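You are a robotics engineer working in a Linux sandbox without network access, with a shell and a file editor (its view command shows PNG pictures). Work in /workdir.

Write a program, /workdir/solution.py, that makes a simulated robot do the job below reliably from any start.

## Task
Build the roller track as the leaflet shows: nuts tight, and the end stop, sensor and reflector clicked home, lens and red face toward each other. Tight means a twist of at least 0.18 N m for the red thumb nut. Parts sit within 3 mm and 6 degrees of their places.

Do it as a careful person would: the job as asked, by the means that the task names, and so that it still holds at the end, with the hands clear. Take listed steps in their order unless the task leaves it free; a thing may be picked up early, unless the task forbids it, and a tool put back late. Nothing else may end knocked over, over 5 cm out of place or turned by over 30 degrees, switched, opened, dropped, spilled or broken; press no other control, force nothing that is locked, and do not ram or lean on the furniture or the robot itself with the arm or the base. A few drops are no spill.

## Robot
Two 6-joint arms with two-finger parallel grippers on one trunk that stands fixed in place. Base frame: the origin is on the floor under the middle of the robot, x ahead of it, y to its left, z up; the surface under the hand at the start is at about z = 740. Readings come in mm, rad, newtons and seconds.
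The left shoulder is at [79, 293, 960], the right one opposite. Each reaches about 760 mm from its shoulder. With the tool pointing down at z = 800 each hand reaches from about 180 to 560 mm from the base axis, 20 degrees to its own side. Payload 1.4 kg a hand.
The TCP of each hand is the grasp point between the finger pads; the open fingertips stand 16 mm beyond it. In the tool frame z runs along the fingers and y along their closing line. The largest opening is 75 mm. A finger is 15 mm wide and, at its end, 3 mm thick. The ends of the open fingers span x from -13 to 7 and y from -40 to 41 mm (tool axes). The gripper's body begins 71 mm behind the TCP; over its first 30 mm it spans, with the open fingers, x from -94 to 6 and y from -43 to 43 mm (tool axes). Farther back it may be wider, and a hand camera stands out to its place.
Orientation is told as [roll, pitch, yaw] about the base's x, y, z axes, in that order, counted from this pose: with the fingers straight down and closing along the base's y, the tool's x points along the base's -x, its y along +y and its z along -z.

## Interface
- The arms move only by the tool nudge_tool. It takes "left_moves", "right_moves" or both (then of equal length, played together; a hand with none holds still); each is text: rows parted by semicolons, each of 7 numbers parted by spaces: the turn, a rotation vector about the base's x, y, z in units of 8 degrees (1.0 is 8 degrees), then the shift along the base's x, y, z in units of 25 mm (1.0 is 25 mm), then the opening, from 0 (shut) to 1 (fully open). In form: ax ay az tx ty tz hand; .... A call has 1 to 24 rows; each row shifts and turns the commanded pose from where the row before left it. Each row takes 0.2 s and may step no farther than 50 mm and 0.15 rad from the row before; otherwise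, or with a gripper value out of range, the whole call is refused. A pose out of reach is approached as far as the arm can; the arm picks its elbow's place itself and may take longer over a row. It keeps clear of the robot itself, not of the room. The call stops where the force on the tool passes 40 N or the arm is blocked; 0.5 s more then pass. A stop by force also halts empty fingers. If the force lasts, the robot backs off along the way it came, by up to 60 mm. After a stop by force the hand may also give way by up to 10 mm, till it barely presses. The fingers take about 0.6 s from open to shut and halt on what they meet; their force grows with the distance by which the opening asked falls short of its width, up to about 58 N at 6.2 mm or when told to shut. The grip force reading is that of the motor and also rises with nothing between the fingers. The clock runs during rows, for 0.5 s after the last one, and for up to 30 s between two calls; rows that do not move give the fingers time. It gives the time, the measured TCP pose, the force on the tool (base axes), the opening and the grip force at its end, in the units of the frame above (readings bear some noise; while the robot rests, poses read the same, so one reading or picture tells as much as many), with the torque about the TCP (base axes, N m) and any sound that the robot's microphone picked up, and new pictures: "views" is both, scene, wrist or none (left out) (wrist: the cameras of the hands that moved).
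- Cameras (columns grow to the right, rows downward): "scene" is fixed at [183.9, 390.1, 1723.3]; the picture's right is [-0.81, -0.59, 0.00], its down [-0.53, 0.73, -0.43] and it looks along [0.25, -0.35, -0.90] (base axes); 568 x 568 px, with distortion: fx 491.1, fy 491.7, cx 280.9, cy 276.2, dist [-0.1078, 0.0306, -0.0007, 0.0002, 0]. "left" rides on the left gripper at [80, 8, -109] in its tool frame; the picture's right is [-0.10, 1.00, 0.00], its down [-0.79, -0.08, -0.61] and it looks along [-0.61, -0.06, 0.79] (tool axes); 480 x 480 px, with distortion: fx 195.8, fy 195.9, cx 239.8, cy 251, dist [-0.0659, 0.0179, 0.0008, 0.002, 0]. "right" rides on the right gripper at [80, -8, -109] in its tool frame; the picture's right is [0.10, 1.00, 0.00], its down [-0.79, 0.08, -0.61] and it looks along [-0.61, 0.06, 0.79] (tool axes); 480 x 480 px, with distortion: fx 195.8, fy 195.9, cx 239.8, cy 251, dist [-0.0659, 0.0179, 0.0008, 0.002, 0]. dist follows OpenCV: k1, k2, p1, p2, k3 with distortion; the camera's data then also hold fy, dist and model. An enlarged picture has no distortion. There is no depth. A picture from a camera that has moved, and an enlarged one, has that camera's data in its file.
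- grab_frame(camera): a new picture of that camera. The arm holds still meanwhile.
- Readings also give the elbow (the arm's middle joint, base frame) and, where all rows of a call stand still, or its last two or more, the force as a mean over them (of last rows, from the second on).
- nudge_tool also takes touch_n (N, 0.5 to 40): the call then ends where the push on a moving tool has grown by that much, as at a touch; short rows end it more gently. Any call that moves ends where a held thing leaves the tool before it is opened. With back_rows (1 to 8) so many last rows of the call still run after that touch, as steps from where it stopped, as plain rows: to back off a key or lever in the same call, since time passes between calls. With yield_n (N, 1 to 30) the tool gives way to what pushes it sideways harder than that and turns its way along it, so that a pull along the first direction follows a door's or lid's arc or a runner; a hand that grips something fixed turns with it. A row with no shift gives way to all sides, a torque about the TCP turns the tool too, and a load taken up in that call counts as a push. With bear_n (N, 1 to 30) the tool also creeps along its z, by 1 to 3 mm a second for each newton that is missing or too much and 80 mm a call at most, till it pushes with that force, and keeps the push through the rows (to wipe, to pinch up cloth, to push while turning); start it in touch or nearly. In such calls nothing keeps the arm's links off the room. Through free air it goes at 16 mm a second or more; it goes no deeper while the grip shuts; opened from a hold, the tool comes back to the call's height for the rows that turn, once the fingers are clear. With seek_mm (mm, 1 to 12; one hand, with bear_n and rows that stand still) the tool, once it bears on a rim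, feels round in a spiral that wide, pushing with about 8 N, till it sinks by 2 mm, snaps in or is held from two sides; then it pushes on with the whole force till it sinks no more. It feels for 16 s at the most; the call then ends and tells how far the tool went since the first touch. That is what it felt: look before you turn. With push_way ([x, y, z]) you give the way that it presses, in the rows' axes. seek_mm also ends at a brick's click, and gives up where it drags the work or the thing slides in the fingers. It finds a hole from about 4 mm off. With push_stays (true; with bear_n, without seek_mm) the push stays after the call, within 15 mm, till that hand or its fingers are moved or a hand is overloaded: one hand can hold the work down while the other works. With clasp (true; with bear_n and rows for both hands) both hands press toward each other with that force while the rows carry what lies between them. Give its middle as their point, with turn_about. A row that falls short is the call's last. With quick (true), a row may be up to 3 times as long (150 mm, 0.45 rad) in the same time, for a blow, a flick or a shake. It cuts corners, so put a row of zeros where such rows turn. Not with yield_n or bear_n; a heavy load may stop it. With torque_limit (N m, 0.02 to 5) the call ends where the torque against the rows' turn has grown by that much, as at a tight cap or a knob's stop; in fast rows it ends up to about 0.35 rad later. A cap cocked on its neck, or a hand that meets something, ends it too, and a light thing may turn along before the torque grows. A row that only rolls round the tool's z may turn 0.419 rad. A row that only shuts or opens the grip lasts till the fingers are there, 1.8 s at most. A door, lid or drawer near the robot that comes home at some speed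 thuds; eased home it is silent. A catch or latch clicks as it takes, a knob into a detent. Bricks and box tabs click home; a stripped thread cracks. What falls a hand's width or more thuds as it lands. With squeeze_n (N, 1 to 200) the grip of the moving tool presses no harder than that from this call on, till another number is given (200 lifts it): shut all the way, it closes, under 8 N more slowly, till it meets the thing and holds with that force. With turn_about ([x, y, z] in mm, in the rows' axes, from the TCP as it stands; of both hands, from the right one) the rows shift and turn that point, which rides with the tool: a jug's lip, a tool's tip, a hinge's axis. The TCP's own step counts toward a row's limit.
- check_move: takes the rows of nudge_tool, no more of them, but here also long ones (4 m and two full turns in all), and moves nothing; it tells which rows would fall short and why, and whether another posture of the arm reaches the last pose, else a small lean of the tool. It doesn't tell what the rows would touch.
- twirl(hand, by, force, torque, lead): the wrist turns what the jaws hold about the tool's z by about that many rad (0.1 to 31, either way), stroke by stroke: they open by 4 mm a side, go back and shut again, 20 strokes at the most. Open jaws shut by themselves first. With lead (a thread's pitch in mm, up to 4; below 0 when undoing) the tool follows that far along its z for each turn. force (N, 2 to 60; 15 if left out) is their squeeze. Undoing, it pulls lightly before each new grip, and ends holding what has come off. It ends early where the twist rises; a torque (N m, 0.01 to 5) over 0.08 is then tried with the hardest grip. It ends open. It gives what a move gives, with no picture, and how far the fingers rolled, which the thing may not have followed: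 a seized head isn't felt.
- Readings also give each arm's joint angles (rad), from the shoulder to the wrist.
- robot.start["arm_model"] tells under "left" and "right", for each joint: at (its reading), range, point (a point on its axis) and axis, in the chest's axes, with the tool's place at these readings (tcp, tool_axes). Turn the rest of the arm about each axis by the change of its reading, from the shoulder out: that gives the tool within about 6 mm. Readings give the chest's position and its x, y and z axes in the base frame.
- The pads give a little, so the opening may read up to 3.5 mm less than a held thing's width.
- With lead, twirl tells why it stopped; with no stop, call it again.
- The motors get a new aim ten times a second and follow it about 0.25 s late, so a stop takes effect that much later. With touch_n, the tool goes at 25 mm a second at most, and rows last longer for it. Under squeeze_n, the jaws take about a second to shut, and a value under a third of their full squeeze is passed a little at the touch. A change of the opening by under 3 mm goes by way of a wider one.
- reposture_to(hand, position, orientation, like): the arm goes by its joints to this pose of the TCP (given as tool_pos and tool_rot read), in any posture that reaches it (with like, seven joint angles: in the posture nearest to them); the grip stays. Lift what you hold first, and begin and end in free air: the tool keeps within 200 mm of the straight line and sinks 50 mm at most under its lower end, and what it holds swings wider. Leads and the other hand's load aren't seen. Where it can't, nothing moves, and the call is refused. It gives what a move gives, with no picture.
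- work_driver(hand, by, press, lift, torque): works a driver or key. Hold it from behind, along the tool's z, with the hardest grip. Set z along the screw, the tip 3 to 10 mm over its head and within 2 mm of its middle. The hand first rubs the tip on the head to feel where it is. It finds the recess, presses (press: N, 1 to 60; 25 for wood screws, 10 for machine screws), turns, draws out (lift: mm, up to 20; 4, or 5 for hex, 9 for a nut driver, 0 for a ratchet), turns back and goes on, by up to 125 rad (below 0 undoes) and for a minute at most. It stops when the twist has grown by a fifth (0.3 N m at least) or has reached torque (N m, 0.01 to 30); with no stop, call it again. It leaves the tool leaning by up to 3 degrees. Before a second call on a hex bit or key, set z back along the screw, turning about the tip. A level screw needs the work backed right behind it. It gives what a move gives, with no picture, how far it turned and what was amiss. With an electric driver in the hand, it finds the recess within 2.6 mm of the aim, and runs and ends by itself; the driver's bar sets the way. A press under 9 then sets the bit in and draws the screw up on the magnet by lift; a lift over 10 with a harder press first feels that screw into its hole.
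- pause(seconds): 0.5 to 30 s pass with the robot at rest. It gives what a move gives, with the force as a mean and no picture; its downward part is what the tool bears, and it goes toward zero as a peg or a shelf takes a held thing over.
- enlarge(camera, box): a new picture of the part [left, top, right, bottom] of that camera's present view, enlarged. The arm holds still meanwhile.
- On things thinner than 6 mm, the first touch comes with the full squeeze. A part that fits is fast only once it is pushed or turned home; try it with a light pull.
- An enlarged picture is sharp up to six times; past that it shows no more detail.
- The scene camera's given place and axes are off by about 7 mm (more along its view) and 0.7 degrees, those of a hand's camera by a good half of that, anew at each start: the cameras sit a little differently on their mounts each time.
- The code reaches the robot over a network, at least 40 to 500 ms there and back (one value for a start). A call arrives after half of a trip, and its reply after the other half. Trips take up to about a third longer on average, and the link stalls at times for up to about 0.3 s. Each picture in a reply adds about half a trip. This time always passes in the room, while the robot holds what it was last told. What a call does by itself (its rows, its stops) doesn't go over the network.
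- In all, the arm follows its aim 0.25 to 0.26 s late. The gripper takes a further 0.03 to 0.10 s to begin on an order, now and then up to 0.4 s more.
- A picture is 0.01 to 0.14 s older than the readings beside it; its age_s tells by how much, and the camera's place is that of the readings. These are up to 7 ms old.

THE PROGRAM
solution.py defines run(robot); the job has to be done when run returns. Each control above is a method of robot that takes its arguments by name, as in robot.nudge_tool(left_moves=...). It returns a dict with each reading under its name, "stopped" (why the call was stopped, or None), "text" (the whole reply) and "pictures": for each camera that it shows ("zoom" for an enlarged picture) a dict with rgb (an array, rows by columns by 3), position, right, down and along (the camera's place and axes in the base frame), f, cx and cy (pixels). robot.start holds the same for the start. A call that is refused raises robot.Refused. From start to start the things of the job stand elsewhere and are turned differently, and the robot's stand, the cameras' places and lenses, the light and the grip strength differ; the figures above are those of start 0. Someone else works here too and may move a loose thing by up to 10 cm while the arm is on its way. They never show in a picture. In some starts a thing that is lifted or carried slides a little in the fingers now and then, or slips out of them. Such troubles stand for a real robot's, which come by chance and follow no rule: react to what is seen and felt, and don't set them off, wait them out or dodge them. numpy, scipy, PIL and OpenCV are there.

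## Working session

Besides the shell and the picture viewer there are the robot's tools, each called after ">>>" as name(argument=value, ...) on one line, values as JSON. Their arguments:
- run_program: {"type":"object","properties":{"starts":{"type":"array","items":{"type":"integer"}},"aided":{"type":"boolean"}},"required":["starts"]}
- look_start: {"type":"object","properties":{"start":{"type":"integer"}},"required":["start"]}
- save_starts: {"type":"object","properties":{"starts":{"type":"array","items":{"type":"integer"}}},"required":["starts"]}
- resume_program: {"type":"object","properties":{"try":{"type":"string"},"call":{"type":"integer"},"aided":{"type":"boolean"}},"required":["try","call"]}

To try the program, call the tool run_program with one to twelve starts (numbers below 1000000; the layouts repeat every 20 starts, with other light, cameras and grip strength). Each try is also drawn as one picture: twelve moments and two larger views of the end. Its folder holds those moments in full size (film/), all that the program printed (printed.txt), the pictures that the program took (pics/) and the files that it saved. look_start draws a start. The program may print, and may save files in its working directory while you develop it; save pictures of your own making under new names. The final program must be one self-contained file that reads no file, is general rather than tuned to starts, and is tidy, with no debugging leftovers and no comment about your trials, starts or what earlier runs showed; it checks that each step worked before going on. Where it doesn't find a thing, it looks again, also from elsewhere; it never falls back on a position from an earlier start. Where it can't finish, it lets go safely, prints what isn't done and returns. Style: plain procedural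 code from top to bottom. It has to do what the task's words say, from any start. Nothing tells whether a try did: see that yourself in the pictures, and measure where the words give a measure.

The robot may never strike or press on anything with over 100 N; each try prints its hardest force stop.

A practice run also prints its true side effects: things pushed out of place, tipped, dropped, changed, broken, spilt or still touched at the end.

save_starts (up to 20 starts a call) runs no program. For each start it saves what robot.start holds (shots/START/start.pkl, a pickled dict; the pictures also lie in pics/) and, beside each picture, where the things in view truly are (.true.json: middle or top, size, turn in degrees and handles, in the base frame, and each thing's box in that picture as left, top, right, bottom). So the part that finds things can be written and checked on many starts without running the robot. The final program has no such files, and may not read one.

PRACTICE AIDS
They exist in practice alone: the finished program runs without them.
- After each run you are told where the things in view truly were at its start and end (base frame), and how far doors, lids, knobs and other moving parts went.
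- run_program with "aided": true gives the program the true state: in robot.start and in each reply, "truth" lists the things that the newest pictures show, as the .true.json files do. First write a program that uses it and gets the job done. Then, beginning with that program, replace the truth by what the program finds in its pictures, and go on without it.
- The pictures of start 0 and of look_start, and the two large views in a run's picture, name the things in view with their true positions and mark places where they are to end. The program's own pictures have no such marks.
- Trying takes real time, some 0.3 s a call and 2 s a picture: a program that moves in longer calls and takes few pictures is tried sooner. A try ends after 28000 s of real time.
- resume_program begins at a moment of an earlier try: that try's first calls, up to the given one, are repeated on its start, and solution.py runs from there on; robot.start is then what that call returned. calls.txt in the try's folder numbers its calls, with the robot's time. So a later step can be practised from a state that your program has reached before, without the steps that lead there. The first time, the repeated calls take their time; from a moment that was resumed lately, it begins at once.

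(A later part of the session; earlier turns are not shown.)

```bash
cd /workdir && cat src/d_vision.py src/e_belief.py
```

```text
# ---------------------------------------------------------------- pictures

def ramp(x, low, high):
    return np.clip((x - low) / (high - low), 0, 1)


def log_colours(rgb):
    """Greenness, warmth and brightness of each pixel."""
    r, g, b = np.moveaxis(np.log(rgb.astype(np.float32) + 5), -1, 0)
    return g - (r + b) / 2, r - b, (r + g + b) / 3


def colour_cast(picture):
    """The camera's cast, told by the green table that fills much of the picture."""
    green, warm, light = log_colours(cv2.blur(picture['rgb'], (5, 5)))
    table = (green > 0.125) & (green < 0.45) & (np.abs(warm) < 0.5) & (light > 3.9)
    for _ in range(3):
        middle = np.median(green[table]), np.median(warm[table])
        table = (np.abs(green - middle[0]) < 0.06) & (np.abs(warm - middle[1]) < 0.1) & (light > 3.9)
    return middle[0] - 0.195, middle[1] + 0.09


def make_view(picture, cast):
    """A picture with its lens data and a soft map for each colour of the kit."""
    rgb = picture['rgb'].astype(np.float32)
    green, warm, light = log_colours(cv2.GaussianBlur(rgb, (0, 0), 0.8))
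    green, warm = green - cast[0], warm - cast[1]
    maps = np.zeros((HAND + 1,) + green.shape, np.float32)
    maps[GREEN] = ramp(green, 0.06, 0.15) * ramp(warm, -0.75, -0.4) * ramp(warm, 0.6, 0.3)
    table = (maps[GREEN] > 0.9) & (light > 3.8)
    light = light - (np.percentile(light[table], 70) if table.sum() > 3000 else 4.6)
    dull = ramp(np.abs(warm), 0.6, 0.35) * ramp(green, -0.25, -0.15)
    maps[BLACK] = ramp(light, -0.45, -0.9) * dull * ramp(green, 0.22, 0.12)
    maps[GREEN] *= 1 - maps[BLACK]
    maps[BLUE] = ramp(warm, -0.35, -0.9)
    strong = ramp(warm, 0.45, 1.0)
    hue = green / np.maximum(warm, 0.3)
    maps[YELLOW] = strong * ramp(hue, 0.14, 0.26)
    maps[RED] = ramp(warm, 0.3, 0.8) * ramp(hue, -0.08, -0.22)
    maps[ORANGE] = strong * ramp(hue, 0.26, 0.14) * ramp(hue, -0.22, -0.08) * ramp(warm, 0.7, 1.1)
    maps[WOOD] = ramp(warm, 0.12, 0.25) * ramp(warm, 1.0, 0.7) * ramp(np.abs(green - 0.03), 0.16, 0.08)
    maps[GREY] = ramp(np.abs(green), 0.15, 0.06) * ramp(np.abs(warm), 0.35, 0.2) * ramp(light, -0.9, -0.45)
    return {'rgb': rgb, 'maps': maps, 'light': light, 'f': np.array([picture['f'], picture.get('fy', picture['f'])]),
            'centre': np.array([picture['cx'], picture['cy']]), 'dist': np.array(picture.get('dist', np.zeros(5)), float),
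            'size': np.array(green.shape[::-1])}


def distort(xy, dist):
    k1, k2, p1, p2, k3 = dist
    x, y = xy[..., 0], xy[..., 1]
    r2 = x * x + y * y
    gain = 1 + r2 * (k1 + r2 * (k2 + r2 * k3))
    return np.stack([x * gain + 2 * p1 * x * y + p2 * (r2 + 2 * x * x), y * gain + p1 * (r2 + 2 * y * y) + 2 * p2 * x * y], -1)


def project(view, points):
    """Pixels of points that are given in the camera's frame."""
    xy = np.clip(points[..., :2] / np.maximum(points[..., 2:], 1e-3), -3, 3)
    return distort(xy, view['dist']) * view['f'] + view['centre']


def rays(view, pixels):
    seen = (np.asarray(pixels, float) - view['centre']) / view['f']
    xy = seen.copy()
    for _ in range(12 if view['dist'].any() else 0):
        xy = xy + 0.9 * (seen - distort(xy, view['dist']))
    return unit(np.concatenate([xy, np.ones(xy.shape[:-1] + (1,))], -1))


def inside(view, pixels, margin=3):
    return np.all((pixels > margin) & (pixels < view['size'] - 1 - margin), axis=-1)


def lookup(image, pixels):
    pixels = pixels.astype(np.float32)
    return cv2.remap(image, pixels[..., 0], pixels[..., 1], cv2.INTER_LINEAR, borderMode=cv2.BORDER_REPLICATE)


def cast_rays(directions, bodies):
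    """What rays from the camera hit first: distance, colour, surface normal and body number.

    bodies are pairs of a model and its pose in the camera's frame."""
    count = len(directions)
    depth, colour = np.full(count, 1e6), np.full(count, NOTHING)
    normal, owner = np.zeros((count, 3)), np.full(count, -1)
    for number, (model, T) in enumerate(bodies):
        origin, local = inverse(T)[:3, 3], directions @ T[:3, :3]
        for solid in model['solids']:
            to_centre = solid['centre'] - origin
            along = local @ to_centre
            near = np.nonzero((to_centre @ to_centre - along ** 2 < solid['reach'] ** 2) & (along > -solid['reach']))[0]
            if not len(near):
                continue
            d = local[near]
            if 'planes' in solid:
                n, offset = solid['planes'][:, :3], solid['planes'][:, 3]
                slope = d @ n.T
                t = -(n @ origin + offset) / np.where(np.abs(slope) < 1e-9, 1e-9, slope)
                entries = np.where(slope < 0, t, -1e9)
                face = entries.argmax(1)
                enter, leave = entries.max(1), np.where(slope >= 0, t, 1e9).min(1)
                faces, shades = n[face], solid['colours'][face]
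            else:
                axis = solid['axis']
                slope, height = d @ axis, to_centre @ axis
                slope = np.where(np.abs(slope) < 1e-9, 1e-9, slope)
                flat, centre = d - slope[:, None] * axis, to_centre - height * axis
                a, b = np.maximum((flat ** 2).sum(1), 1e-12), flat @ centre
                root = b * b - a * (centre @ centre - solid['radius'] ** 2)
                width = np.sqrt(np.maximum(root, 0)) / a
                cap, wall = height / slope - solid['half'] / np.abs(slope), b / a - width
                enter = np.maximum(cap, wall)
                leave = np.where(root > 0, np.minimum(height / slope + solid['half'] / np.abs(slope), b / a + width), -1)
                faces = np.where((cap > wall)[:, None], -np.sign(slope)[:, None] * axis, unit(flat * wall[:, None] - centre))
                shades = np.full(len(d), solid['colour'])
            hit = (enter < leave) & (enter > 0) & (enter < depth[near])
            rows = near[hit]
            depth[rows], colour[rows], owner[rows] = enter[hit], shades[hit], number
            normal[rows] = faces[hit] @ T[:3, :3].T
    return depth, colour, normal, owner


def edge_samples(view, model, T, others, spacing=4.0):
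    """Points on those edges of the model that the camera sees, with the colour on either side."""
    points, tangents = [model['points']], [model['tangents']]
    eye = inverse(T)[:3, 3]
    for a, b, radius in model['tubes']:
        axis, length = unit(b - a), np.linalg.norm(b - a)
        out = eye - a - ((eye - a) @ axis) * axis
        lean = radius / max(np.linalg.norm(out), radius)
        along = np.arange(0.7, length - 0.5)[:, None]
        for sign in (1, -1):
            points.append(a + along * axis + radius * (lean * unit(out) + sign * np.sqrt(1 - lean ** 2) * np.cross(axis, unit(out))))
            tangents.append(np.tile(axis, (len(along), 1)))
    points, tangents = np.vstack(points), np.vstack(tangents)
    seen = apply(T, points)
    pixels = project(view, seen)
    step = project(view, apply(T, points + 0.1 * tangents)) - pixels
    length = np.where((seen[:, 2] > 10) & inside(view, pixels, 5), 10 * np.linalg.norm(step, axis=1), 0)
    keep = np.nonzero(np.diff(np.floor(np.cumsum(np.minimum(length, spacing)) / spacing), prepend=0) > 0)[0]
    points, tangents, seen, pixels = points[keep], tangents[keep], seen[keep], pixels[keep]
    across = unit(step[keep])[:, ::-1] * [-1, 1]
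    probes = pixels + np.array([-2.5, -0.3, 0.3, 2.5])[:, None, None] * across
    depth, colour, normal, owner = cast_rays(rays(view, probes).reshape(-1, 3), [(model, T)] + others)
    depth, colour, owner = (a.reshape(4, -1) for a in (depth, colour, owner))
    normal = normal.reshape(4, -1, 3)
    distance = np.linalg.norm(seen, axis=1)
    slack = 1.5 + 4 * distance / view['f'][0]
    clear = (depth[1:3].min(0) > distance - slack) & (depth[1:3].max(0) > distance - 0.5 * slack) & (owner[1:3] == 0).any(0)
    clear &= (colour[0] == colour[1]) & (colour[2] == colour[3]) & (colour != HAND).all(0)
    flat = ((normal[0] * normal[1]).sum(1) > 0.5) & ((normal[2] * normal[3]).sum(1) > 0.5)
    crease = flat & (((normal[1] * normal[2]).sum(1) < 0.8) | (np.abs(depth[1] - depth[2]) > 2 * slack))
    good = clear & ((colour[1] != colour[2]) | (crease & (colour[1] != GREEN) & (colour[1] != BLACK)))
    colour = np.where((colour[1:3] == MARK).any(0), MARK, colour[1:3])
    return points[good], tangents[good], across[good], colour[0][good], colour[1][good]


def colour_steps(view, places, before, after):
    """How much each place has of the colour before an edge rather than the colour after it."""
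    value = np.zeros(places.shape[:2], np.float32)
    for colours, sign in ((before, 1), (after, -1)):
        for colour in np.unique(colours):
            rows = colours == colour
            value[rows] += sign * lookup(view['maps'][colour], places[rows])
    return value


def find_edges(view, pixels, across, before, after, reach):
    """For each sample the offset (pixels) to the matching edge of the picture, and a weight."""
    span = int(reach) + 5
    offsets = np.arange(-span, span + 0.1, 0.5)
    places = pixels[:, None] + offsets[None, :, None] * across[:, None]
    sideways = 1.2 * across[:, None, ::-1] * [1, -1]
    profile = sum(lookup(view['rgb'], places + k * sideways) for k in (-1, 0, 1)) / 3
    value = colour_steps(view, places, before, after)
    step = sum(np.roll(value, k, 1) - np.roll(value, -k, 1) for k in (2, 4, 6)) / 3
    contrast = np.linalg.norm(np.roll(profile, -3, 1) - np.roll(profile, 3, 1), axis=2)
    same = before == after
    step = np.minimum(step, 1.2) * ramp(contrast, 3, 15) + 0.15 * ramp(contrast, 0, 150) * (step > 0.3)
    step[same] = 0.6 * contrast[same] / (contrast[same] + 12) if reach <= 3 else 0
    step = np.where(np.abs(offsets) <= reach, step * (1 - 0.35 * (offsets / reach) ** 2), 0)
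    best, rows = step.argmax(1), np.arange(len(pixels))
    strength = step[rows, best]
    for _ in range(2):
        window = np.clip(best[:, None] + np.arange(-5, 6), 0, len(offsets) - 1)
        local = profile[rows[:, None], window]
        slope = (np.diff(local, axis=1) * unit(local[:, -1] - local[:, 0])[:, None]).sum(2)
        slope = np.maximum(slope - 0.3 * slope.max(1, keepdims=True), 0) + 1e-6
        found = offsets[best] + (slope * np.arange(-2.25, 2.3, 0.5)).sum(1) / slope.sum(1)
        best = np.clip(np.round((found + span) * 2).astype(int), 0, len(offsets) - 1)
    return found, ramp(strength, 0.2, 0.6) * np.where(same, 0.5, 1) * inside(view, pixels + found[:, None] * across)


def edge_rows(view, T, points, tangents):
    """Pixels and normals of edge samples, and how a nudge of the body moves each along its normal."""
    seen = apply(T, points)
    pixels = project(view, seen)
    slopes = np.stack([project(view, seen + 0.01 * axis) - pixels for axis in np.eye(3)], -1) / 0.01
    across = unit(np.einsum('nij,nj->ni', slopes, tangents @ T[:3, :3].T))[:, ::-1] * [-1, 1]
    linear = np.einsum('ni,nij->nj', across, slopes)
    return pixels, across, np.hstack([linear, np.cross(seen - T[:3, 3], linear)])


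def best_slide(view, pixels, across, before, after, reach):
    """The shift in the picture that best lays the model's outline on the colours."""
    rows = np.nonzero(before != after)[0]
    rows = rows[::max(1, len(rows) // 150)]
    stride = max(1.5, reach / 16)
    grid = np.mgrid[-16:17, -16:17].reshape(2, -1).T * stride
    grid = grid[np.linalg.norm(grid, axis=1) <= reach]
    score = 0
    for sign in (-1, 1):
        places = (pixels[rows] + sign * (1.5 + stride) * across[rows])[:, None] + grid
        score = score - sign * (colour_steps(view, places, before[rows], after[rows]) * inside(view, places, 0)).mean(0)
    return grid[np.argmax(score * (1 - 0.3 * (grid ** 2).sum(1) / reach ** 2))]


def fit_model(view, model, guess, spread, others):
    """Fits a model's pose in the camera's frame, from a guess with the covariance spread.

    Returns the pose, the information that the picture alone gives about it, the share of the
    outline that was found, and the number of samples on that outline."""
    T, prior = guess, np.linalg.inv(spread)
    failed = guess, np.zeros((6, 6)), 0.0, 0
    points, tangents, across, before, after = edge_samples(view, model, T, others)
    if (before != after).sum() < 8:
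        return failed
    pixels, across, J = edge_rows(view, T, points, tangents)
    doubt = 2.5 * np.sqrt(np.mean(np.einsum('ni,ij,nj->n', J, spread, J)))
    if doubt > 5:
        slide = best_slide(view, pixels, across, before, after, min(1.3 * doubt, 130))
        weight = 20 / len(J) / max(1.5, doubt / 12) ** 2
        T = nudged(T, np.linalg.solve(weight * J.T @ J + prior, weight * J.T @ (across @ slide)))
    reaches = [r for r in (24, 16, 11, 8) if r < 0.6 * doubt] + [6, 4, 3, 2.5, 2]
    for reach in reaches:
        if reach not in (4, 2.5):
            points, tangents, across, before, after = edge_samples(view, model, T, others)
        if (before != after).sum() < 8:
            return failed
        pixels, across, J = edge_rows(view, T, points, tangents)
        found, weight = find_edges(view, pixels, across, before, after, reach)
        noise = max(0.35, reach / 6)
        base = weight * min(0.5, 60 / max(weight.sum(), 1)) / noise ** 2
        d = np.zeros(6)
        for width in (3, 2, 1.5, 1, 1):
            w = base / (1 + ((found - J @ d) / (1.5 * noise * width)) ** 2) ** 2
            H = (J * w[:, None]).T @ J
            d = np.linalg.solve(H + prior, J.T @ (w * found) + prior @ gap(guess, T))
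        T = nudged(T, d)
    outline = before != after
    matched = (weight > 0.3) & (np.abs(found - J @ d) < 1.2)
    return T, H, matched[outline].mean(), int(outline.sum())


# ---------------------------------------------------------------- what the robot believes

# frames: for each name its parent, its pose there, its model and its six places in the covariance.
# A hand's pose follows from the joint readings, steady joint offsets and a passing wobble.
frames, arms, session = {}, {}, {}
BACKLASH = np.array([23, 8, 5, 5, 7, 9]) * 1e-4
WOBBLE = 0.002
VIEWS_KEPT = 16
LYING = (4, 4, 0.1, 0.001, 0.001, 0.04)


def camera_mount(hand):
    return shift(80, 8 * SIDE[hand], -109) @ rot_z(5.71 * SIDE[hand]) @ rot_y(-37.7) @ rot_z(90)


def new_slot(sigmas):
    size = len(session['cov'])
    session['cov'] = np.pad(session['cov'], (0, 6))
    session['cov'][size:, size:] = np.diag(np.square(sigmas))
    return slice(size, size + 6)


def put(name, parent, pose, sigmas, model=None):
    """Enters a thing, or enters it anew, with errors of its own."""
    if name not in frames:
        frames[name] = {'slot': new_slot(sigmas), 'model': None}
    frames[name].update(parent=parent, pose=pose, model=model or frames[name]['model'])
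    slot = frames[name]['slot']
    session['cov'][slot] = session['cov'][:, slot] = 0
    doubt(name, sigmas)


def doubt(name, sigmas):
    slot = arms[name]['wobble slot'] if name in HANDS else frames[name]['slot']
    session['cov'][slot, slot] += np.diag(np.square(np.broadcast_to(sigmas, 6)))


def true_joints(hand):
    arm = arms[hand]
    return arm['read'] - arm['play'] + arm['offsets'] + arm['wobble']


def where(name):
    if name is None:
        return np.eye(4)
    return forward(name, true_joints(name)) if name in HANDS else where(frames[name]['parent']) @ frames[name]['pose']


def relative(name, base):
    return inverse(where(base)) @ where(name)


def carried(slopes, start, end):
    """How a nudge of the pose start moves the pose end that rides on it."""
    return np.vstack([slopes[:3] + np.cross(slopes[3:].T, end[:3, 3] - start[:3, 3]).T, slopes[3:]])


def in_axes(T):
    return np.kron(np.eye(2), T[:3, :3])


def slopes_of(name):
    """How each error in the covariance nudges a frame."""
    slopes = np.zeros((6, len(session['cov'])))
    if name in HANDS:
        slopes[:, arms[name]['offsets slot']] = slopes[:, arms[name]['wobble slot']] = jacobian(name, true_joints(name))[1]
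    elif name is not None:
        parent = frames[name]['parent']
        slopes = carried(slopes_of(parent), where(parent), where(name))
        slopes[:, frames[name]['slot']] += in_axes(where(parent))
    return slopes


def relative_slopes(name, base):
    return in_axes(where(base)).T @ (slopes_of(name) - carried(slopes_of(base), where(base), where(name)))


def sigmas_of(name, base='table'):
    slopes = relative_slopes(name, base)
    return np.sqrt(np.abs(np.diag(slopes @ session['cov'] @ slopes.T)))


def tie(name, parent, source=None):
    """Lets a frame ride on a parent, from where it (or source) is now and with the errors of that."""
    slopes, slot = relative_slopes(source or name, parent), frames[name]['slot']
    cross = slopes @ session['cov']
    own = cross @ slopes.T
    frames[name].update(pose=relative(source or name, parent), parent=parent)
    session['cov'][slot], session['cov'][:, slot] = cross, cross.T
    session['cov'][slot, slot] = own


def absorb(slopes, information, pull):
    """The Kalman step for a measurement in information form."""
    cross = session['cov'] @ slopes.T
    gain = cross @ np.linalg.inv(np.eye(6) + information @ slopes @ cross)
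    change = gain @ pull
    cov = session['cov'] - gain @ information @ cross.T
    session['cov'] = (cov + cov.T) / 2
    for frame in frames.values():
        frame['pose'] = nudged(frame['pose'], change[frame['slot']])
    for arm in arms.values():
        arm['offsets'] = arm['offsets'] + change[arm['offsets slot']]
        arm['wobble'] = arm['wobble'] + change[arm['wobble slot']]


def read_joints(reply, hand):
    T = shift(*reply[hand + '_tool_pos'])
    T[:3, :3] = Rotation.from_euler('xyz', reply[hand + '_tool_rot']).as_matrix()
    return joints_for(hand, T @ TOOL_DOWN)


def take_readings(reply):
    for hand, arm in arms.items():
        step = read_joints(reply, hand) - arm['read']
        arm['read'] = arm['read'] + step
        arm['play'] = np.clip(arm['play'] + step, -BACKLASH, BACKLASH)
        arm['width'] = reply[hand + '_gripper_width']
        arm['force'] = np.array(reply[hand + '_wrist_force'])
        keep, slot = np.exp(-np.abs(step).sum() / 0.8), arm['wobble slot']
        arm['wobble'] = keep * arm['wobble']
        session['cov'][slot] *= keep
        session['cov'][:, slot] *= keep
        doubt(hand, np.hypot(WOBBLE * np.sqrt(1 - keep ** 2), np.clip(np.abs(step), 0.0003, 0.001)))
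    return reply


def begin(robot):
    frames.clear()
    session.update(robot=robot, cov=np.zeros((0, 0)), casts={}, views=0)
    put('table', None, shift(0, 0, TABLE - 1), (0, 0, 3, 0, 0, 0), table_model([(200, -900), (200, 900), (1200, -900), (1200, 900)]))
    for hand in HANDS:
        q = read_joints(robot.start, hand)
        arms[hand] = {'read': q, 'aim': q, 'opening': 75.0, 'holds': None, 'astray': False, 'loaded': False, 
                      'way': np.zeros(6), 'sag': np.zeros(6), 'stick': STICTION, 'push': np.zeros(6),
                      'play': np.zeros(6), 'offsets': np.zeros(6), 'wobble': np.zeros(6),
                      'offsets slot': new_slot([0.015, 0.015, 0.015, 0.045, 0.045, 0.045]), 'wobble slot': new_slot([WOBBLE] * 6)}
        put(hand + ' camera', hand, camera_mount(hand), (3.5, 3.5, 3.5, 0.005, 0.005, 0.005))
    take_readings(robot.start)


# ---------------------------------------------------------------- looking

def things(kind=''):
    return [name for name, frame in frames.items() if frame['model'] and name != 'table' and name.startswith(kind)]


def arm_bodies(hand, with_links):
    """Models and poses of the parts of an arm that can hide things."""
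    bodies = [(hand_model(arms[hand]['width']), where(hand))]
    if with_links:
        links, points = new_model(), chain(hand, true_joints(hand))[1]
        for a, b in ((points[1], points[2]), (points[2], points[3]), (points[3], points[4]),
                     apply(where(hand), [(90, 0, -100), (-44, 0, -150)])):
            add_tube(links, a, b, 45, HAND, rings=(), sides=False)
        bodies.append((links, np.eye(4)))
    return bodies


def snap(hand):
    """A new view of a hand's camera; the place it was taken from becomes a frame of its own."""
    picture = session['robot'].grab_frame(camera=hand)['pictures'][hand]
    if hand not in session['casts']:
        session['casts'][hand] = colour_cast(picture)
    view = make_view(picture, session['casts'][hand])
    session['views'] += 1
    frame = f"view {session['views'] % VIEWS_KEPT}"
    put(frame, None, np.eye(4), np.zeros(6))
    tie(frame, None, hand + ' camera')
    to_camera = inverse(where(frame))
    view.update(hand=hand, frame=frame,
                bodies=[(model, to_camera @ T) for side in HANDS for model, T in arm_bodies(side, side != hand)])
    return view


def pixels_of(view, name, points):
    """Where a view shows points of a frame; those behind the camera are left out."""
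    seen = apply(relative(name, view['frame']), points)
    return project(view, seen[seen[:, 2] > 0.3 * np.linalg.norm(seen, axis=1)])


def zoom(view, name, points, margin=12):
    """An enlarged view of these points of a frame, or None if they are out of sight."""
    pixels = pixels_of(view, name, points)
    pixels = pixels[inside(view, pixels)]
    if not len(pixels):
        return None
    half = np.clip(np.ptp(pixels, axis=0).max() / 2 + margin, 40, 200)
    middle = np.clip((pixels.min(0) + pixels.max(0)) / 2, half, view['size'] - half)
    box = [int(round(v)) for v in (*(middle - half), *(middle + half))]
    picture = session['robot'].enlarge(camera=view['hand'], box=box)['pictures']['zoom']
    return {**view, **make_view(picture, session['casts'][view['hand']])}


def surroundings(view, name):
    to_camera = inverse(where(view['frame']))
    return [(frames[thing]['model'], to_camera @ where(thing)) for thing in things() + ['table'] if thing != name] + view['bodies']


def try_fit(view, name, model=None, others=None):
    """Fits a thing in a view, without believing the result yet."""
    guess, slopes = relative(name, view['frame']), relative_slopes(name, view['frame'])
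    spread = slopes @ session['cov'] @ slopes.T
    pixel = np.linalg.norm(guess[:3, 3]) / view['f'][0]
    search = 2 * spread + np.diag(np.square([0.5 * pixel] * 3 + [0.002] * 3))
    pose, information, share, count = fit_model(view, model or frames[name]['model'], guess, search,
                                                surroundings(view, name) if others is None else others)
    move = gap(pose, guess)
    soften = np.linalg.inv(np.eye(6) + information @ np.diag(np.square([0.05 + 0.1 * pixel] * 3 + [0.0007] * 3)))
    return {'pose': pose, 'share': share, 'count': count, 'information': soften @ information,
            'pull': soften @ (information + np.linalg.inv(search)) @ move, 'surprise': move @ np.linalg.solve(search, move)}


def measure(view, name, least=0.6):
    """Fits a thing in a view and takes the result over.  None: not in sight; False: not where expected."""
    if view is None:
        return None
    fit = try_fit(view, name)
    note('fit', view, name, fit)
    if fit['count'] < 10:
        return None
    if fit['share'] < least:
        return False
    if fit['surprise'] > 20:
        doubt(view['frame'], np.sqrt(fit['surprise'] / 10) * np.array([1, 1, 1, 0.002, 0.002, 0.002]))
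    absorb(relative_slopes(name, view['frame']), fit['information'], fit['pull'])
    return True


def likeness(view, model, T):
    """How well a model at the pose T in the camera's frame explains the colours that it covers."""
    outline = project(view, apply(T, model['points']))
    low, high = np.maximum(outline.min(0), 0), np.minimum(outline.max(0), view['size'] - 1)
    pixels = np.stack(np.meshgrid(*np.linspace(low, high, 50).T), -1).reshape(-1, 2)
    colour, owner = cast_rays(rays(view, pixels), [(model, T)] + view['bodies'])[1::2]
    x, y = np.clip(np.round(pixels), 0, view['size'] - 1).astype(int)[(owner == 0) & (colour != MARK)].T
    return view['maps'][colour[(owner == 0) & (colour != MARK)], y, x].sum() / (len(x) + 5)


def measure_fingers(view):
    """Ties the camera to the fingers that it sees."""
    hand = view['hand']
    fit = try_fit(view, hand, finger_model(arms[hand]['width']), [])
    if fit['share'] > 0.7:
        absorb(relative_slopes(hand, view['frame']), fit['information'], fit['pull'])
```

```bash
cd /workdir && cat src/f_motion.py src/g_survey.py
```

```text
# ---------------------------------------------------------------- moving

STICTION = np.array([5, 14, 10, 7, 8, 8]) * 1e-3
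STIFFNESS = np.array([80, 80, 80, 15, 15, 15]) * 1e3
JOINT_STEP = np.array([0.09, 0.08, 0.09, 0.12, 0.12, 0.13])
TRAVEL_HEIGHT = 125.0


class Trouble(Exception):
    """A step did not work out."""


def tool_pose(position, heading=0.0, pitch=0.0, roll=0.0):
    """Fingers down, then leaning forward by pitch, with forward turned to heading."""
    return shift(*position) @ rot_z(heading) @ rot_y(-pitch) @ rot_z(roll) @ TOOL_DOWN


def strain(hand, T):
    """How awkward a tool pose (or each of a stack) is for an arm: about 0 to 3, infinite where out of reach."""
    q = joints_for(hand, T) - arms[hand]['offsets']
    base, elbow, yaw = q[..., 0], q[..., 2], q[..., 4]
    spare = np.minimum(q - JOINT_LOW, JOINT_HIGH - q)[..., [1, 3, 4, 5]].min(-1)
    cost = 2 * ramp(elbow, 1.1, 0.45) ** 2 + ramp(elbow, 2.2, 2.8) + ramp(spare, 0.3, 0.06) + 0.3 * np.abs(yaw - np.pi / 2)
    return np.where((elbow < 0.45) | (elbow > 2.8) | (spare < 0.06) | (np.abs(base) > 1.25), np.inf, cost + ramp(base, 0.7, 1.25))


def toward_shoulder(hand, T):
    return unit(np.array([60, 300 * SIDE[hand], T[2, 3]]) - T[:3, 3])


def raised(hand, T, height):
    """The tool pose T lifted, and drawn in or leant as far as the arm's reach demands."""
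    back = toward_shoulder(hand, T)
    for step in range(30):
        for lean in (0, 0.01 * step):
            pose = nudged(T, np.r_[height * UP + 5 * step * back, lean * np.cross(UP, back)])
            if strain(hand, pose) < 2.6 + 0.05 * step:
                return pose
    raise Trouble('there is no way up from here')


def line(hand, start, goal):
    """Joint angles along a straight line of the tool."""
    d = gap(goal, start)
    count = int(np.linalg.norm(d[:3]) / 8 + np.linalg.norm(d[3:]) / 0.05) + 1
    return [joints_for(hand, nudged(start, d * k / count)) for k in range(1, count + 1)]


def paced(hand, path, speed):
    """The path from the present joints on, cut into rows that the arm can follow; speed is in mm a row."""
    corners = np.array([true_joints(hand), *path])
    fine = np.vstack([np.linspace(a, b, int(np.abs(b - a).max() / 0.03) + 1, endpoint=False)
                      for a, b in zip(corners, corners[1:])] + [corners[-1]])
    poses = [forward(hand, q) for q in fine]
    steps = np.array([gap(b, a) for a, b in zip(poses, poses[1:])])
    slow = np.where(fine[1:, 2] < 0.9, 0.6, 1)
    cost = np.max([np.linalg.norm(steps[:, :3], axis=1) / speed, np.linalg.norm(steps[:, 3:], axis=1) / 0.11,
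                   np.abs(np.diff(fine, axis=0) / JOINT_STEP).max(1) / slow], axis=0)
    clock = np.r_[0, np.cumsum(cost + 1e-9)]
    count = int(clock[-1]) + 1 + (clock[-1] > 0.5) + (clock[-1] > 3)
    shares = np.minimum(np.minimum(np.arange(1, count + 1) * 0.5, np.arange(count, 0, -1) * 0.4), 1)
    times = np.cumsum(shares) / shares.sum() * clock[-1]
    return np.stack([np.interp(times, clock, fine[:, j]) for j in range(6)], 1)


def aims_for(hand, rows, push):
    """The commands that take the true joints through these rows, against stiction and backlash, and build up a push."""
    arm, aims = arms[hand], []
    moved_to, aim = true_joints(hand), arm['aim'] - arm['push']
    for k, q in enumerate(rows, 1):
        moving = np.abs(q - moved_to) > 0.0006
        arm['way'] = np.where(moving, np.sign(q - moved_to), 0 if arm['loaded'] else arm['way'])
        fresh = q - arm['offsets'] - arm['wobble'] + arm['sag'] + np.where(moving, arm['way'] * (arm['stick'] + BACKLASH), arm['play'])
        aim = np.where(moving | arm['loaded'], fresh, aim)
        moved_to, arm['loaded'] = np.where(moving, q, moved_to), False
        aims.append(aim + arm['push'] + (push - arm['push']) * k / len(rows))
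    arm['push'] = push
    return aims


def rows_for(hand, aims, opening=None):
    arm, rows = arms[hand], []
    opening = arm['opening'] if opening is None else opening
    for aim in aims:
        aim = np.clip(aim, JOINT_LOW + [0, 0, 0.12, 0, 0, 0], JOINT_HIGH)
        d = gap(forward(hand, aim), forward(hand, arm['aim']))
        parts = int(max(np.linalg.norm(d[:3]) / 49, np.linalg.norm(d[3:]) / 0.148)) + 1
        rows += [np.r_[np.degrees(d[3:]) / 8 / parts, d[:3] / 25 / parts, opening / 75]] * parts
        arm['aim'] = aim
    return rows


def lose_aim(hand):
    """The robot has shifted its command by itself; the next free move tells where to."""
    arm = arms[hand]
    arm.update(aim=arm['read'] + arm['sag'], push=np.zeros(6), astray=True)


def play(rows, **options):
    """Sends rows for one hand or both.  Returns why the arm stopped, if it did."""
    count = max(len(r) for r in rows.values())
    rows = {hand: r + [np.r_[np.zeros(6), r[-1][6]]] * (count - len(r)) for hand, r in rows.items()}
    for first in range(0, count, 24):
        texts = {hand + '_moves': ';'.join(' '.join(f'{v:.5f}' for v in row) for row in r[first:first + 24])
                 for hand, r in rows.items()}
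        reply = take_readings(session['robot'].nudge_tool(**texts, **options))
        note('reply', reply)
        for hand in rows:
            arms[hand]['opening'] = 75 * rows[hand][0][6]
        if reply['stopped']:
            for hand in rows:
                lose_aim(hand)
            return reply['stopped']
    return None


def learn_lag(hand, before, goal):
    """Learns from an arrival in free air how far each joint stays behind its command."""
    arm = arms[hand]
    if arm['astray']:
        arm.update(aim=arm['read'] + arm['sag'] + arm['way'] * arm['stick'], astray=False)
        return
    short = np.clip(goal - true_joints(hand), -0.015, 0.015) * (np.abs(goal - before) > 0.0006)
    arm['sag'] = arm['sag'] + 0.6 * short
    arm['stick'] = np.clip(arm['stick'] + 0.3 * short * arm['way'], 0.3 * STICTION, 2.5 * STICTION)


def follow(paths, speed=36, opening=None, pushes=None):
    """Takes hands along joint paths.  Where they touch something, pushes gives what each joint is to lead by."""
    rows, before = {}, {}
    for hand, path in paths.items():
        before[hand] = true_joints(hand)
        aims = aims_for(hand, paced(hand, path, speed), pushes[hand] if pushes else np.zeros(6))
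        rows[hand] = rows_for(hand, aims + aims[-1:], opening)
        arms[hand]['loaded'] = bool(pushes)
    stopped = play(rows)
    if stopped:
        raise Trouble('the arm was stopped: ' + stopped)
    for hand, path in paths.items():
        note('arrive', hand, before[hand], path[-1], pushes)
        if not pushes:
            learn_lag(hand, before[hand], path[-1])


def push_for(hand, force, point=None):
    """What the joints have to lead by for the tool to push with this force at a point."""
    T, J = jacobian(hand, true_joints(hand))
    lever = np.zeros(3) if point is None else point - T[:3, 3]
    return J.T @ np.r_[force, np.cross(lever, force)] / STIFFNESS


def slide(hand, goal, speed=12, force=None, point=None):
    follow({hand: line(hand, where(hand), goal)}, speed, pushes=None if force is None else {hand: push_for(hand, force, point)})


def relax(hands):
    follow({hand: [true_joints(hand)] for hand in hands}, pushes={hand: np.zeros(6) for hand in hands})


def set_fingers(openings):
    play({hand: rows_for(hand, [arms[hand]['aim']] * 2, opening) for hand, opening in openings.items()})


def at_travel_height(hand, T):
    points = [(0, 0, 18), (95, 0, -94), (95, 0, -124)]
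    if arms[hand]['holds']:
        points = np.vstack([points, apply(relative(arms[hand]['holds'], hand), frames[arms[hand]['holds']]['model']['points'])])
    return raised(hand, T, max(0, TABLE + TRAVEL_HEIGHT - apply(T, points)[:, 2].min()))


def route(hand, goal):
    """A path to a tool pose: straight if that is close by, else up, across and down."""
    now = where(hand)
    d = gap(goal, now)
    if np.linalg.norm(d[:2]) < 25 and np.abs(joints_for(hand, goal) - true_joints(hand))[4:].max() < 0.25:
        return line(hand, now, goal)
    top = at_travel_height(hand, goal)
    return line(hand, now, at_travel_height(hand, now)) + [joints_for(hand, top)] + line(hand, top, goal)


def rest_pose(hand):
    return tool_pose((300, 450 * SIDE[hand], 960), 20 * SIDE[hand], 10)


def stand_aside(hand):
    if np.linalg.norm(gap(rest_pose(hand), where(hand))[:3]) > 40:
        follow({hand: route(hand, rest_pose(hand))})


def other(hand):
    return HANDS[hand == 'left']


def travel(hand, goal, opening=None):
    stand_aside(other(hand))
    follow({hand: route(hand, goal)}, opening=opening)


# ---------------------------------------------------------------- finding things

MAP_X, MAP_Y, MAP_CELL = np.arange(240, 1000, 2.5), np.arange(-760, 760, 2.5), 2.5
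SURVEY = ((372, 270, 1075, 0, 20, 0), (400, 190, 980, -40, 5, -25), (450, 170, 920, -5, 30, -50), (350, 180, 930, -25, 30, 25),
          (480, 290, 960, -25, 0, -70), (460, 380, 980, -10, 25, 30), (380, 440, 990, 5, 15, -15))


# For each kind: the colours and the height of its top, that top's size, and the turns to try.
KINDS = {'plate': ((GREY,), 12, (339, 215), (0, 180)),
         'holder': ((WOOD,), 6, (190, 70), (0, 180)),
         'cradle': ((WOOD, ORANGE, GREY), 20, (256, 124), (0,)),
         'rail': ((BLUE,), 22, (280, 18), (0,)),
         'strip': ((YELLOW,), 8, (280, 17), (0,)),
         'nut': ((RED,), 10, (24, 24), (0,)),
         'sensor': ((YELLOW,), 66, (22, 22), (0, 30, 60))}
MODELS = {'plate': plate_model(), 'holder': holder_model(), 'cradle': cradle_model(), 'rail': rail_model(),
          'strip': strip_model(), 'nut': nut_model(), 'sensor': sensor_model(), 'stop': stop_model(),
          'reflector': reflector_model(), 'steel': roller_model(GREY), 'orange': roller_model(ORANGE)}
LOOSE = ('rail 1', 'rail 2', 'strip 1', 'strip 2', 'sensor', 'nut 1', 'nut 2', 'nut 3', 'nut 4')


def kind_of(name):
    return name.split()[0]


def riders(name):
    return [thing for thing in things() if frames[thing]['parent'] == name]


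def unhidden(view):
    """A mask of the pixels that no arm hides."""
    if 'unhidden' not in view:
        grid = np.stack(np.meshgrid(*(np.arange(2, size, 5) for size in view['size'])), -1)
        hidden = cast_rays(rays(view, grid).reshape(-1, 3), view['bodies'])[3].reshape(grid.shape[:2]) >= 0
        view['unhidden'] = cv2.resize(1 - cv2.dilate(hidden.astype(np.uint8), np.ones((3, 3))), tuple(view['size'].tolist()))
    return view['unhidden']


def unexplained(view, colours):
    """A mask of the pixels that show neither an arm nor a known thing of these colours."""
    mask = unhidden(view).copy()
    for thing in things():
        pixels = pixels_of(view, thing, frames[thing]['model']['points'][::3])
        if len(pixels) and frames[thing]['model']['colours'] & set(colours):
            outline = cv2.convexHull(np.round(pixels).astype(np.int32))
            cv2.fillConvexPoly(mask, outline, 0)
            cv2.polylines(mask, [outline], True, 0, 5)
    return mask.astype(np.float32)


def top_view(views, colours, height):
    """A map of how much the views agree to see these colours at a height above the table."""
    cells = np.stack([*np.meshgrid(MAP_X[::4], MAP_Y[::4], indexing='ij'), np.zeros((len(MAP_X) // 4, len(MAP_Y) // 4))], -1)
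    cells += (1.5 * MAP_CELL, 1.5 * MAP_CELL, where('table')[2, 3] + height)
    total, weights = 0, 0
    for view in views:
        camera = where(view['frame'])
        seen = apply(inverse(camera), cells)
        pixels = project(view, seen)
        usable = inside(view, pixels, 2) & (seen[..., 2] > 0.4 * np.linalg.norm(seen, axis=2))
        sharpness = ((camera[2, 3] - cells[..., 2]) / (seen ** 2).sum(2) * 300) ** 2
        weight = cv2.erode(usable.astype(np.uint8), np.ones((3, 3))) * np.minimum(sharpness, 0.6)
        weight, pixels = (cv2.resize(a.astype(np.float32), None, fx=4, fy=4) for a in (weight, pixels))
        weight = weight * lookup(unexplained(view, colours), pixels)
        total = total + weight * lookup(view['maps'][list(colours)].max(0), pixels)
        weights = weights + weight
    return total / (weights + 0.02)


def map_cells(T, length, width):
    """The cells of the map within a rectangle round the pose T."""
    x, y = MAP_X[:, None] - T[0, 3], MAP_Y[None] - T[1, 3]
    return (np.abs(x * T[0, 0] + y * T[1, 0]) < length / 2) & (np.abs(x * T[0, 1] + y * T[1, 1]) < width / 2)


def best_rectangle(image, length, width, rim):
    """The score and pose of the rectangle that is fullest inside and emptiest round its rim."""
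    best = 0.0, np.eye(4)
    half = int(np.hypot(length / 2 + rim, width / 2 + rim) / MAP_CELL) + 1
    x, y = MAP_CELL * np.mgrid[-half:half + 1, -half:half + 1]
    for yaw in np.arange(0, 180, 3 if length > 5 * width else 6 if length > width else 180):
        c, s = rot_z(yaw)[:2, 0]
        outside = np.maximum(np.abs(x * c + y * s) - length / 2, np.abs(y * c - x * s) - width / 2)
        core, ring = ramp(outside, 1.5, -1.5), (outside > 2) & (outside < rim)
        score = cv2.filter2D(image, -1, (core / core.sum() - ring / ring.sum()).astype(np.float32), borderType=cv2.BORDER_CONSTANT)
        i, j = np.unravel_index(score.argmax(), score.shape)
        if score[i, j] > best[0]:
            best = score[i, j], shift(MAP_X[i], MAP_Y[j]) @ rot_z(yaw)
    return best


def best_views(views, name, count):
    """Those views that show a thing largest."""
    points, sizes = frames[name]['model']['points'][::5], []
    for view in views:
        pixels = pixels_of(view, name, points)
        pixels = pixels[inside(view, pixels)]
        shown = lookup(unhidden(view), pixels[None]).sum() / len(points) if len(pixels) else 0
        eye = where(view['frame'])[:3, 3] - where(name)[:3, 3]
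        sizes.append(shown * eye[2] / (eye @ eye))
    return [views[k] for k in np.argsort(sizes)[::-1][:count] if sizes[k] > max(sizes) / count]


def agreement(views, names):
    """How much of the things' outlines their best views confirm."""
    fits = [try_fit(view, name) for name in names for view in best_views(views, name, 3)]
    return sum(fit['share'] * fit['count'] for fit in fits) / (5 + sum(fit['count'] for fit in fits))


def lay(name, pose):
    """Enters a thing as lying on the table, roughly at this pose."""
    put(name, 'table', pose, LYING, MODELS[kind_of(name)])
    if name == 'plate':
        doubt(name, (15, 15, 0, 0, 0, 0.06))
    if name == 'sensor':
        doubt(name, (0, 0, 3, 0, 0, 0.2))
    if name == 'holder' and 'stop' not in frames:
        put('stop', name, shift(65, 0, 6) @ rot_z(90), (0.5, 0.5, 0.3, 0.02, 0.02, 0.02), MODELS['stop'])
        put('reflector', name, shift(-70, 0, 6) @ rot_z(-90), (0.5, 0.5, 0.3, 0.02, 0.02, 0.04), MODELS['reflector'])


def find(name, views, near=None):
    """Looks for a thing on the table, anywhere or near a place, and measures it in the views."""
    colours, height, (length, width), turns = KINDS[kind_of(name)]
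    if name in frames:
        frames[name]['model'] = None
    image = top_view(views, colours, height)
    if near is not None:
        image *= map_cells(near, length + 260, length + 260)
    note('map', name, image)
    for _ in range(3):
        score, pose = best_rectangle(image, length, width, 8 + width / 6)
        if score < 0.15:
            break
        scores = []
        for turn in turns:
            lay(name, pose @ rot_z(turn))
            scores.append(agreement(views, [name] + riders(name)))
        note('candidate', name, score, pose, scores)
        if max(scores) > 0.5:
            lay(name, pose @ rot_z(turns[np.argmax(scores)]))
            for thing in [name] + riders(name):
                for view in best_views(views, thing, 14 if thing == 'plate' else 6):
                    measure(view, thing)
            return True
        frames[name]['model'] = None
        image *= ~map_cells(pose, length, width + 10)
    return False


def find_rollers(views):
    """Tells the rollers in the cradle by their colour."""
    orange = top_view(views, (ORANGE,), 22)
    poses = [shift(x, 0, 20.3) @ rot_z(90) for x in CRADLE_NOTCHES]
    order = np.argsort([-orange[map_cells(where('cradle') @ pose, 80, 10)].mean() for pose in poses])
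    names = ['orange 1', 'orange 2'] + [f'steel {k}' for k in range(1, 6)]
    for name, notch in zip(names, order):
        put(name, 'cradle', poses[notch], (0.6, 2, 0.2, 0.003, 0.001, 0.01), MODELS[kind_of(name)])
    for name in names:
        for view in best_views(views, name, 2):
            measure(view, name)


def find_table(views):
    green = cv2.morphologyEx((top_view(views, (GREEN,), 0) > 0.6).astype(np.uint8), cv2.MORPH_OPEN, np.ones((7, 7)))
    outline = max(cv2.findContours(green, cv2.RETR_EXTERNAL, cv2.CHAIN_APPROX_SIMPLE)[0], key=cv2.contourArea)
    frames['table']['model'] = table_model(cv2.boxPoints(cv2.minAreaRect(outline))[:, ::-1] * MAP_CELL + (MAP_X[0], MAP_Y[0]))


def survey(hands=HANDS, aside=0):
    """Views of the whole table."""
    views = []
    for x, y, z, heading, pitch, roll in SURVEY:
        follow({hand: route(hand, tool_pose((x - aside, (y + aside) * SIDE[hand], z), heading * SIDE[hand], pitch + aside / 3,
                                            roll * SIDE[hand])) for hand in hands})
        views += [snap(hand) for hand in hands]
    return views


def find_everything():
    for aside in (0, 30):
        views = survey(HANDS, aside)
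        for view in views[:4]:
            measure_fingers(view)
        if 'plate' in things() or find('plate', views):
            find_table(views)
            for name in ('holder', 'cradle') + LOOSE:
                if name not in things() and find(name, views) and name == 'cradle':
                    find_rollers(views)
        missing = [name for name in ('plate', 'holder', 'cradle') + LOOSE if name not in things()]
        if not missing:
            return
    raise Trouble('not found: ' + ', '.join(missing))
```

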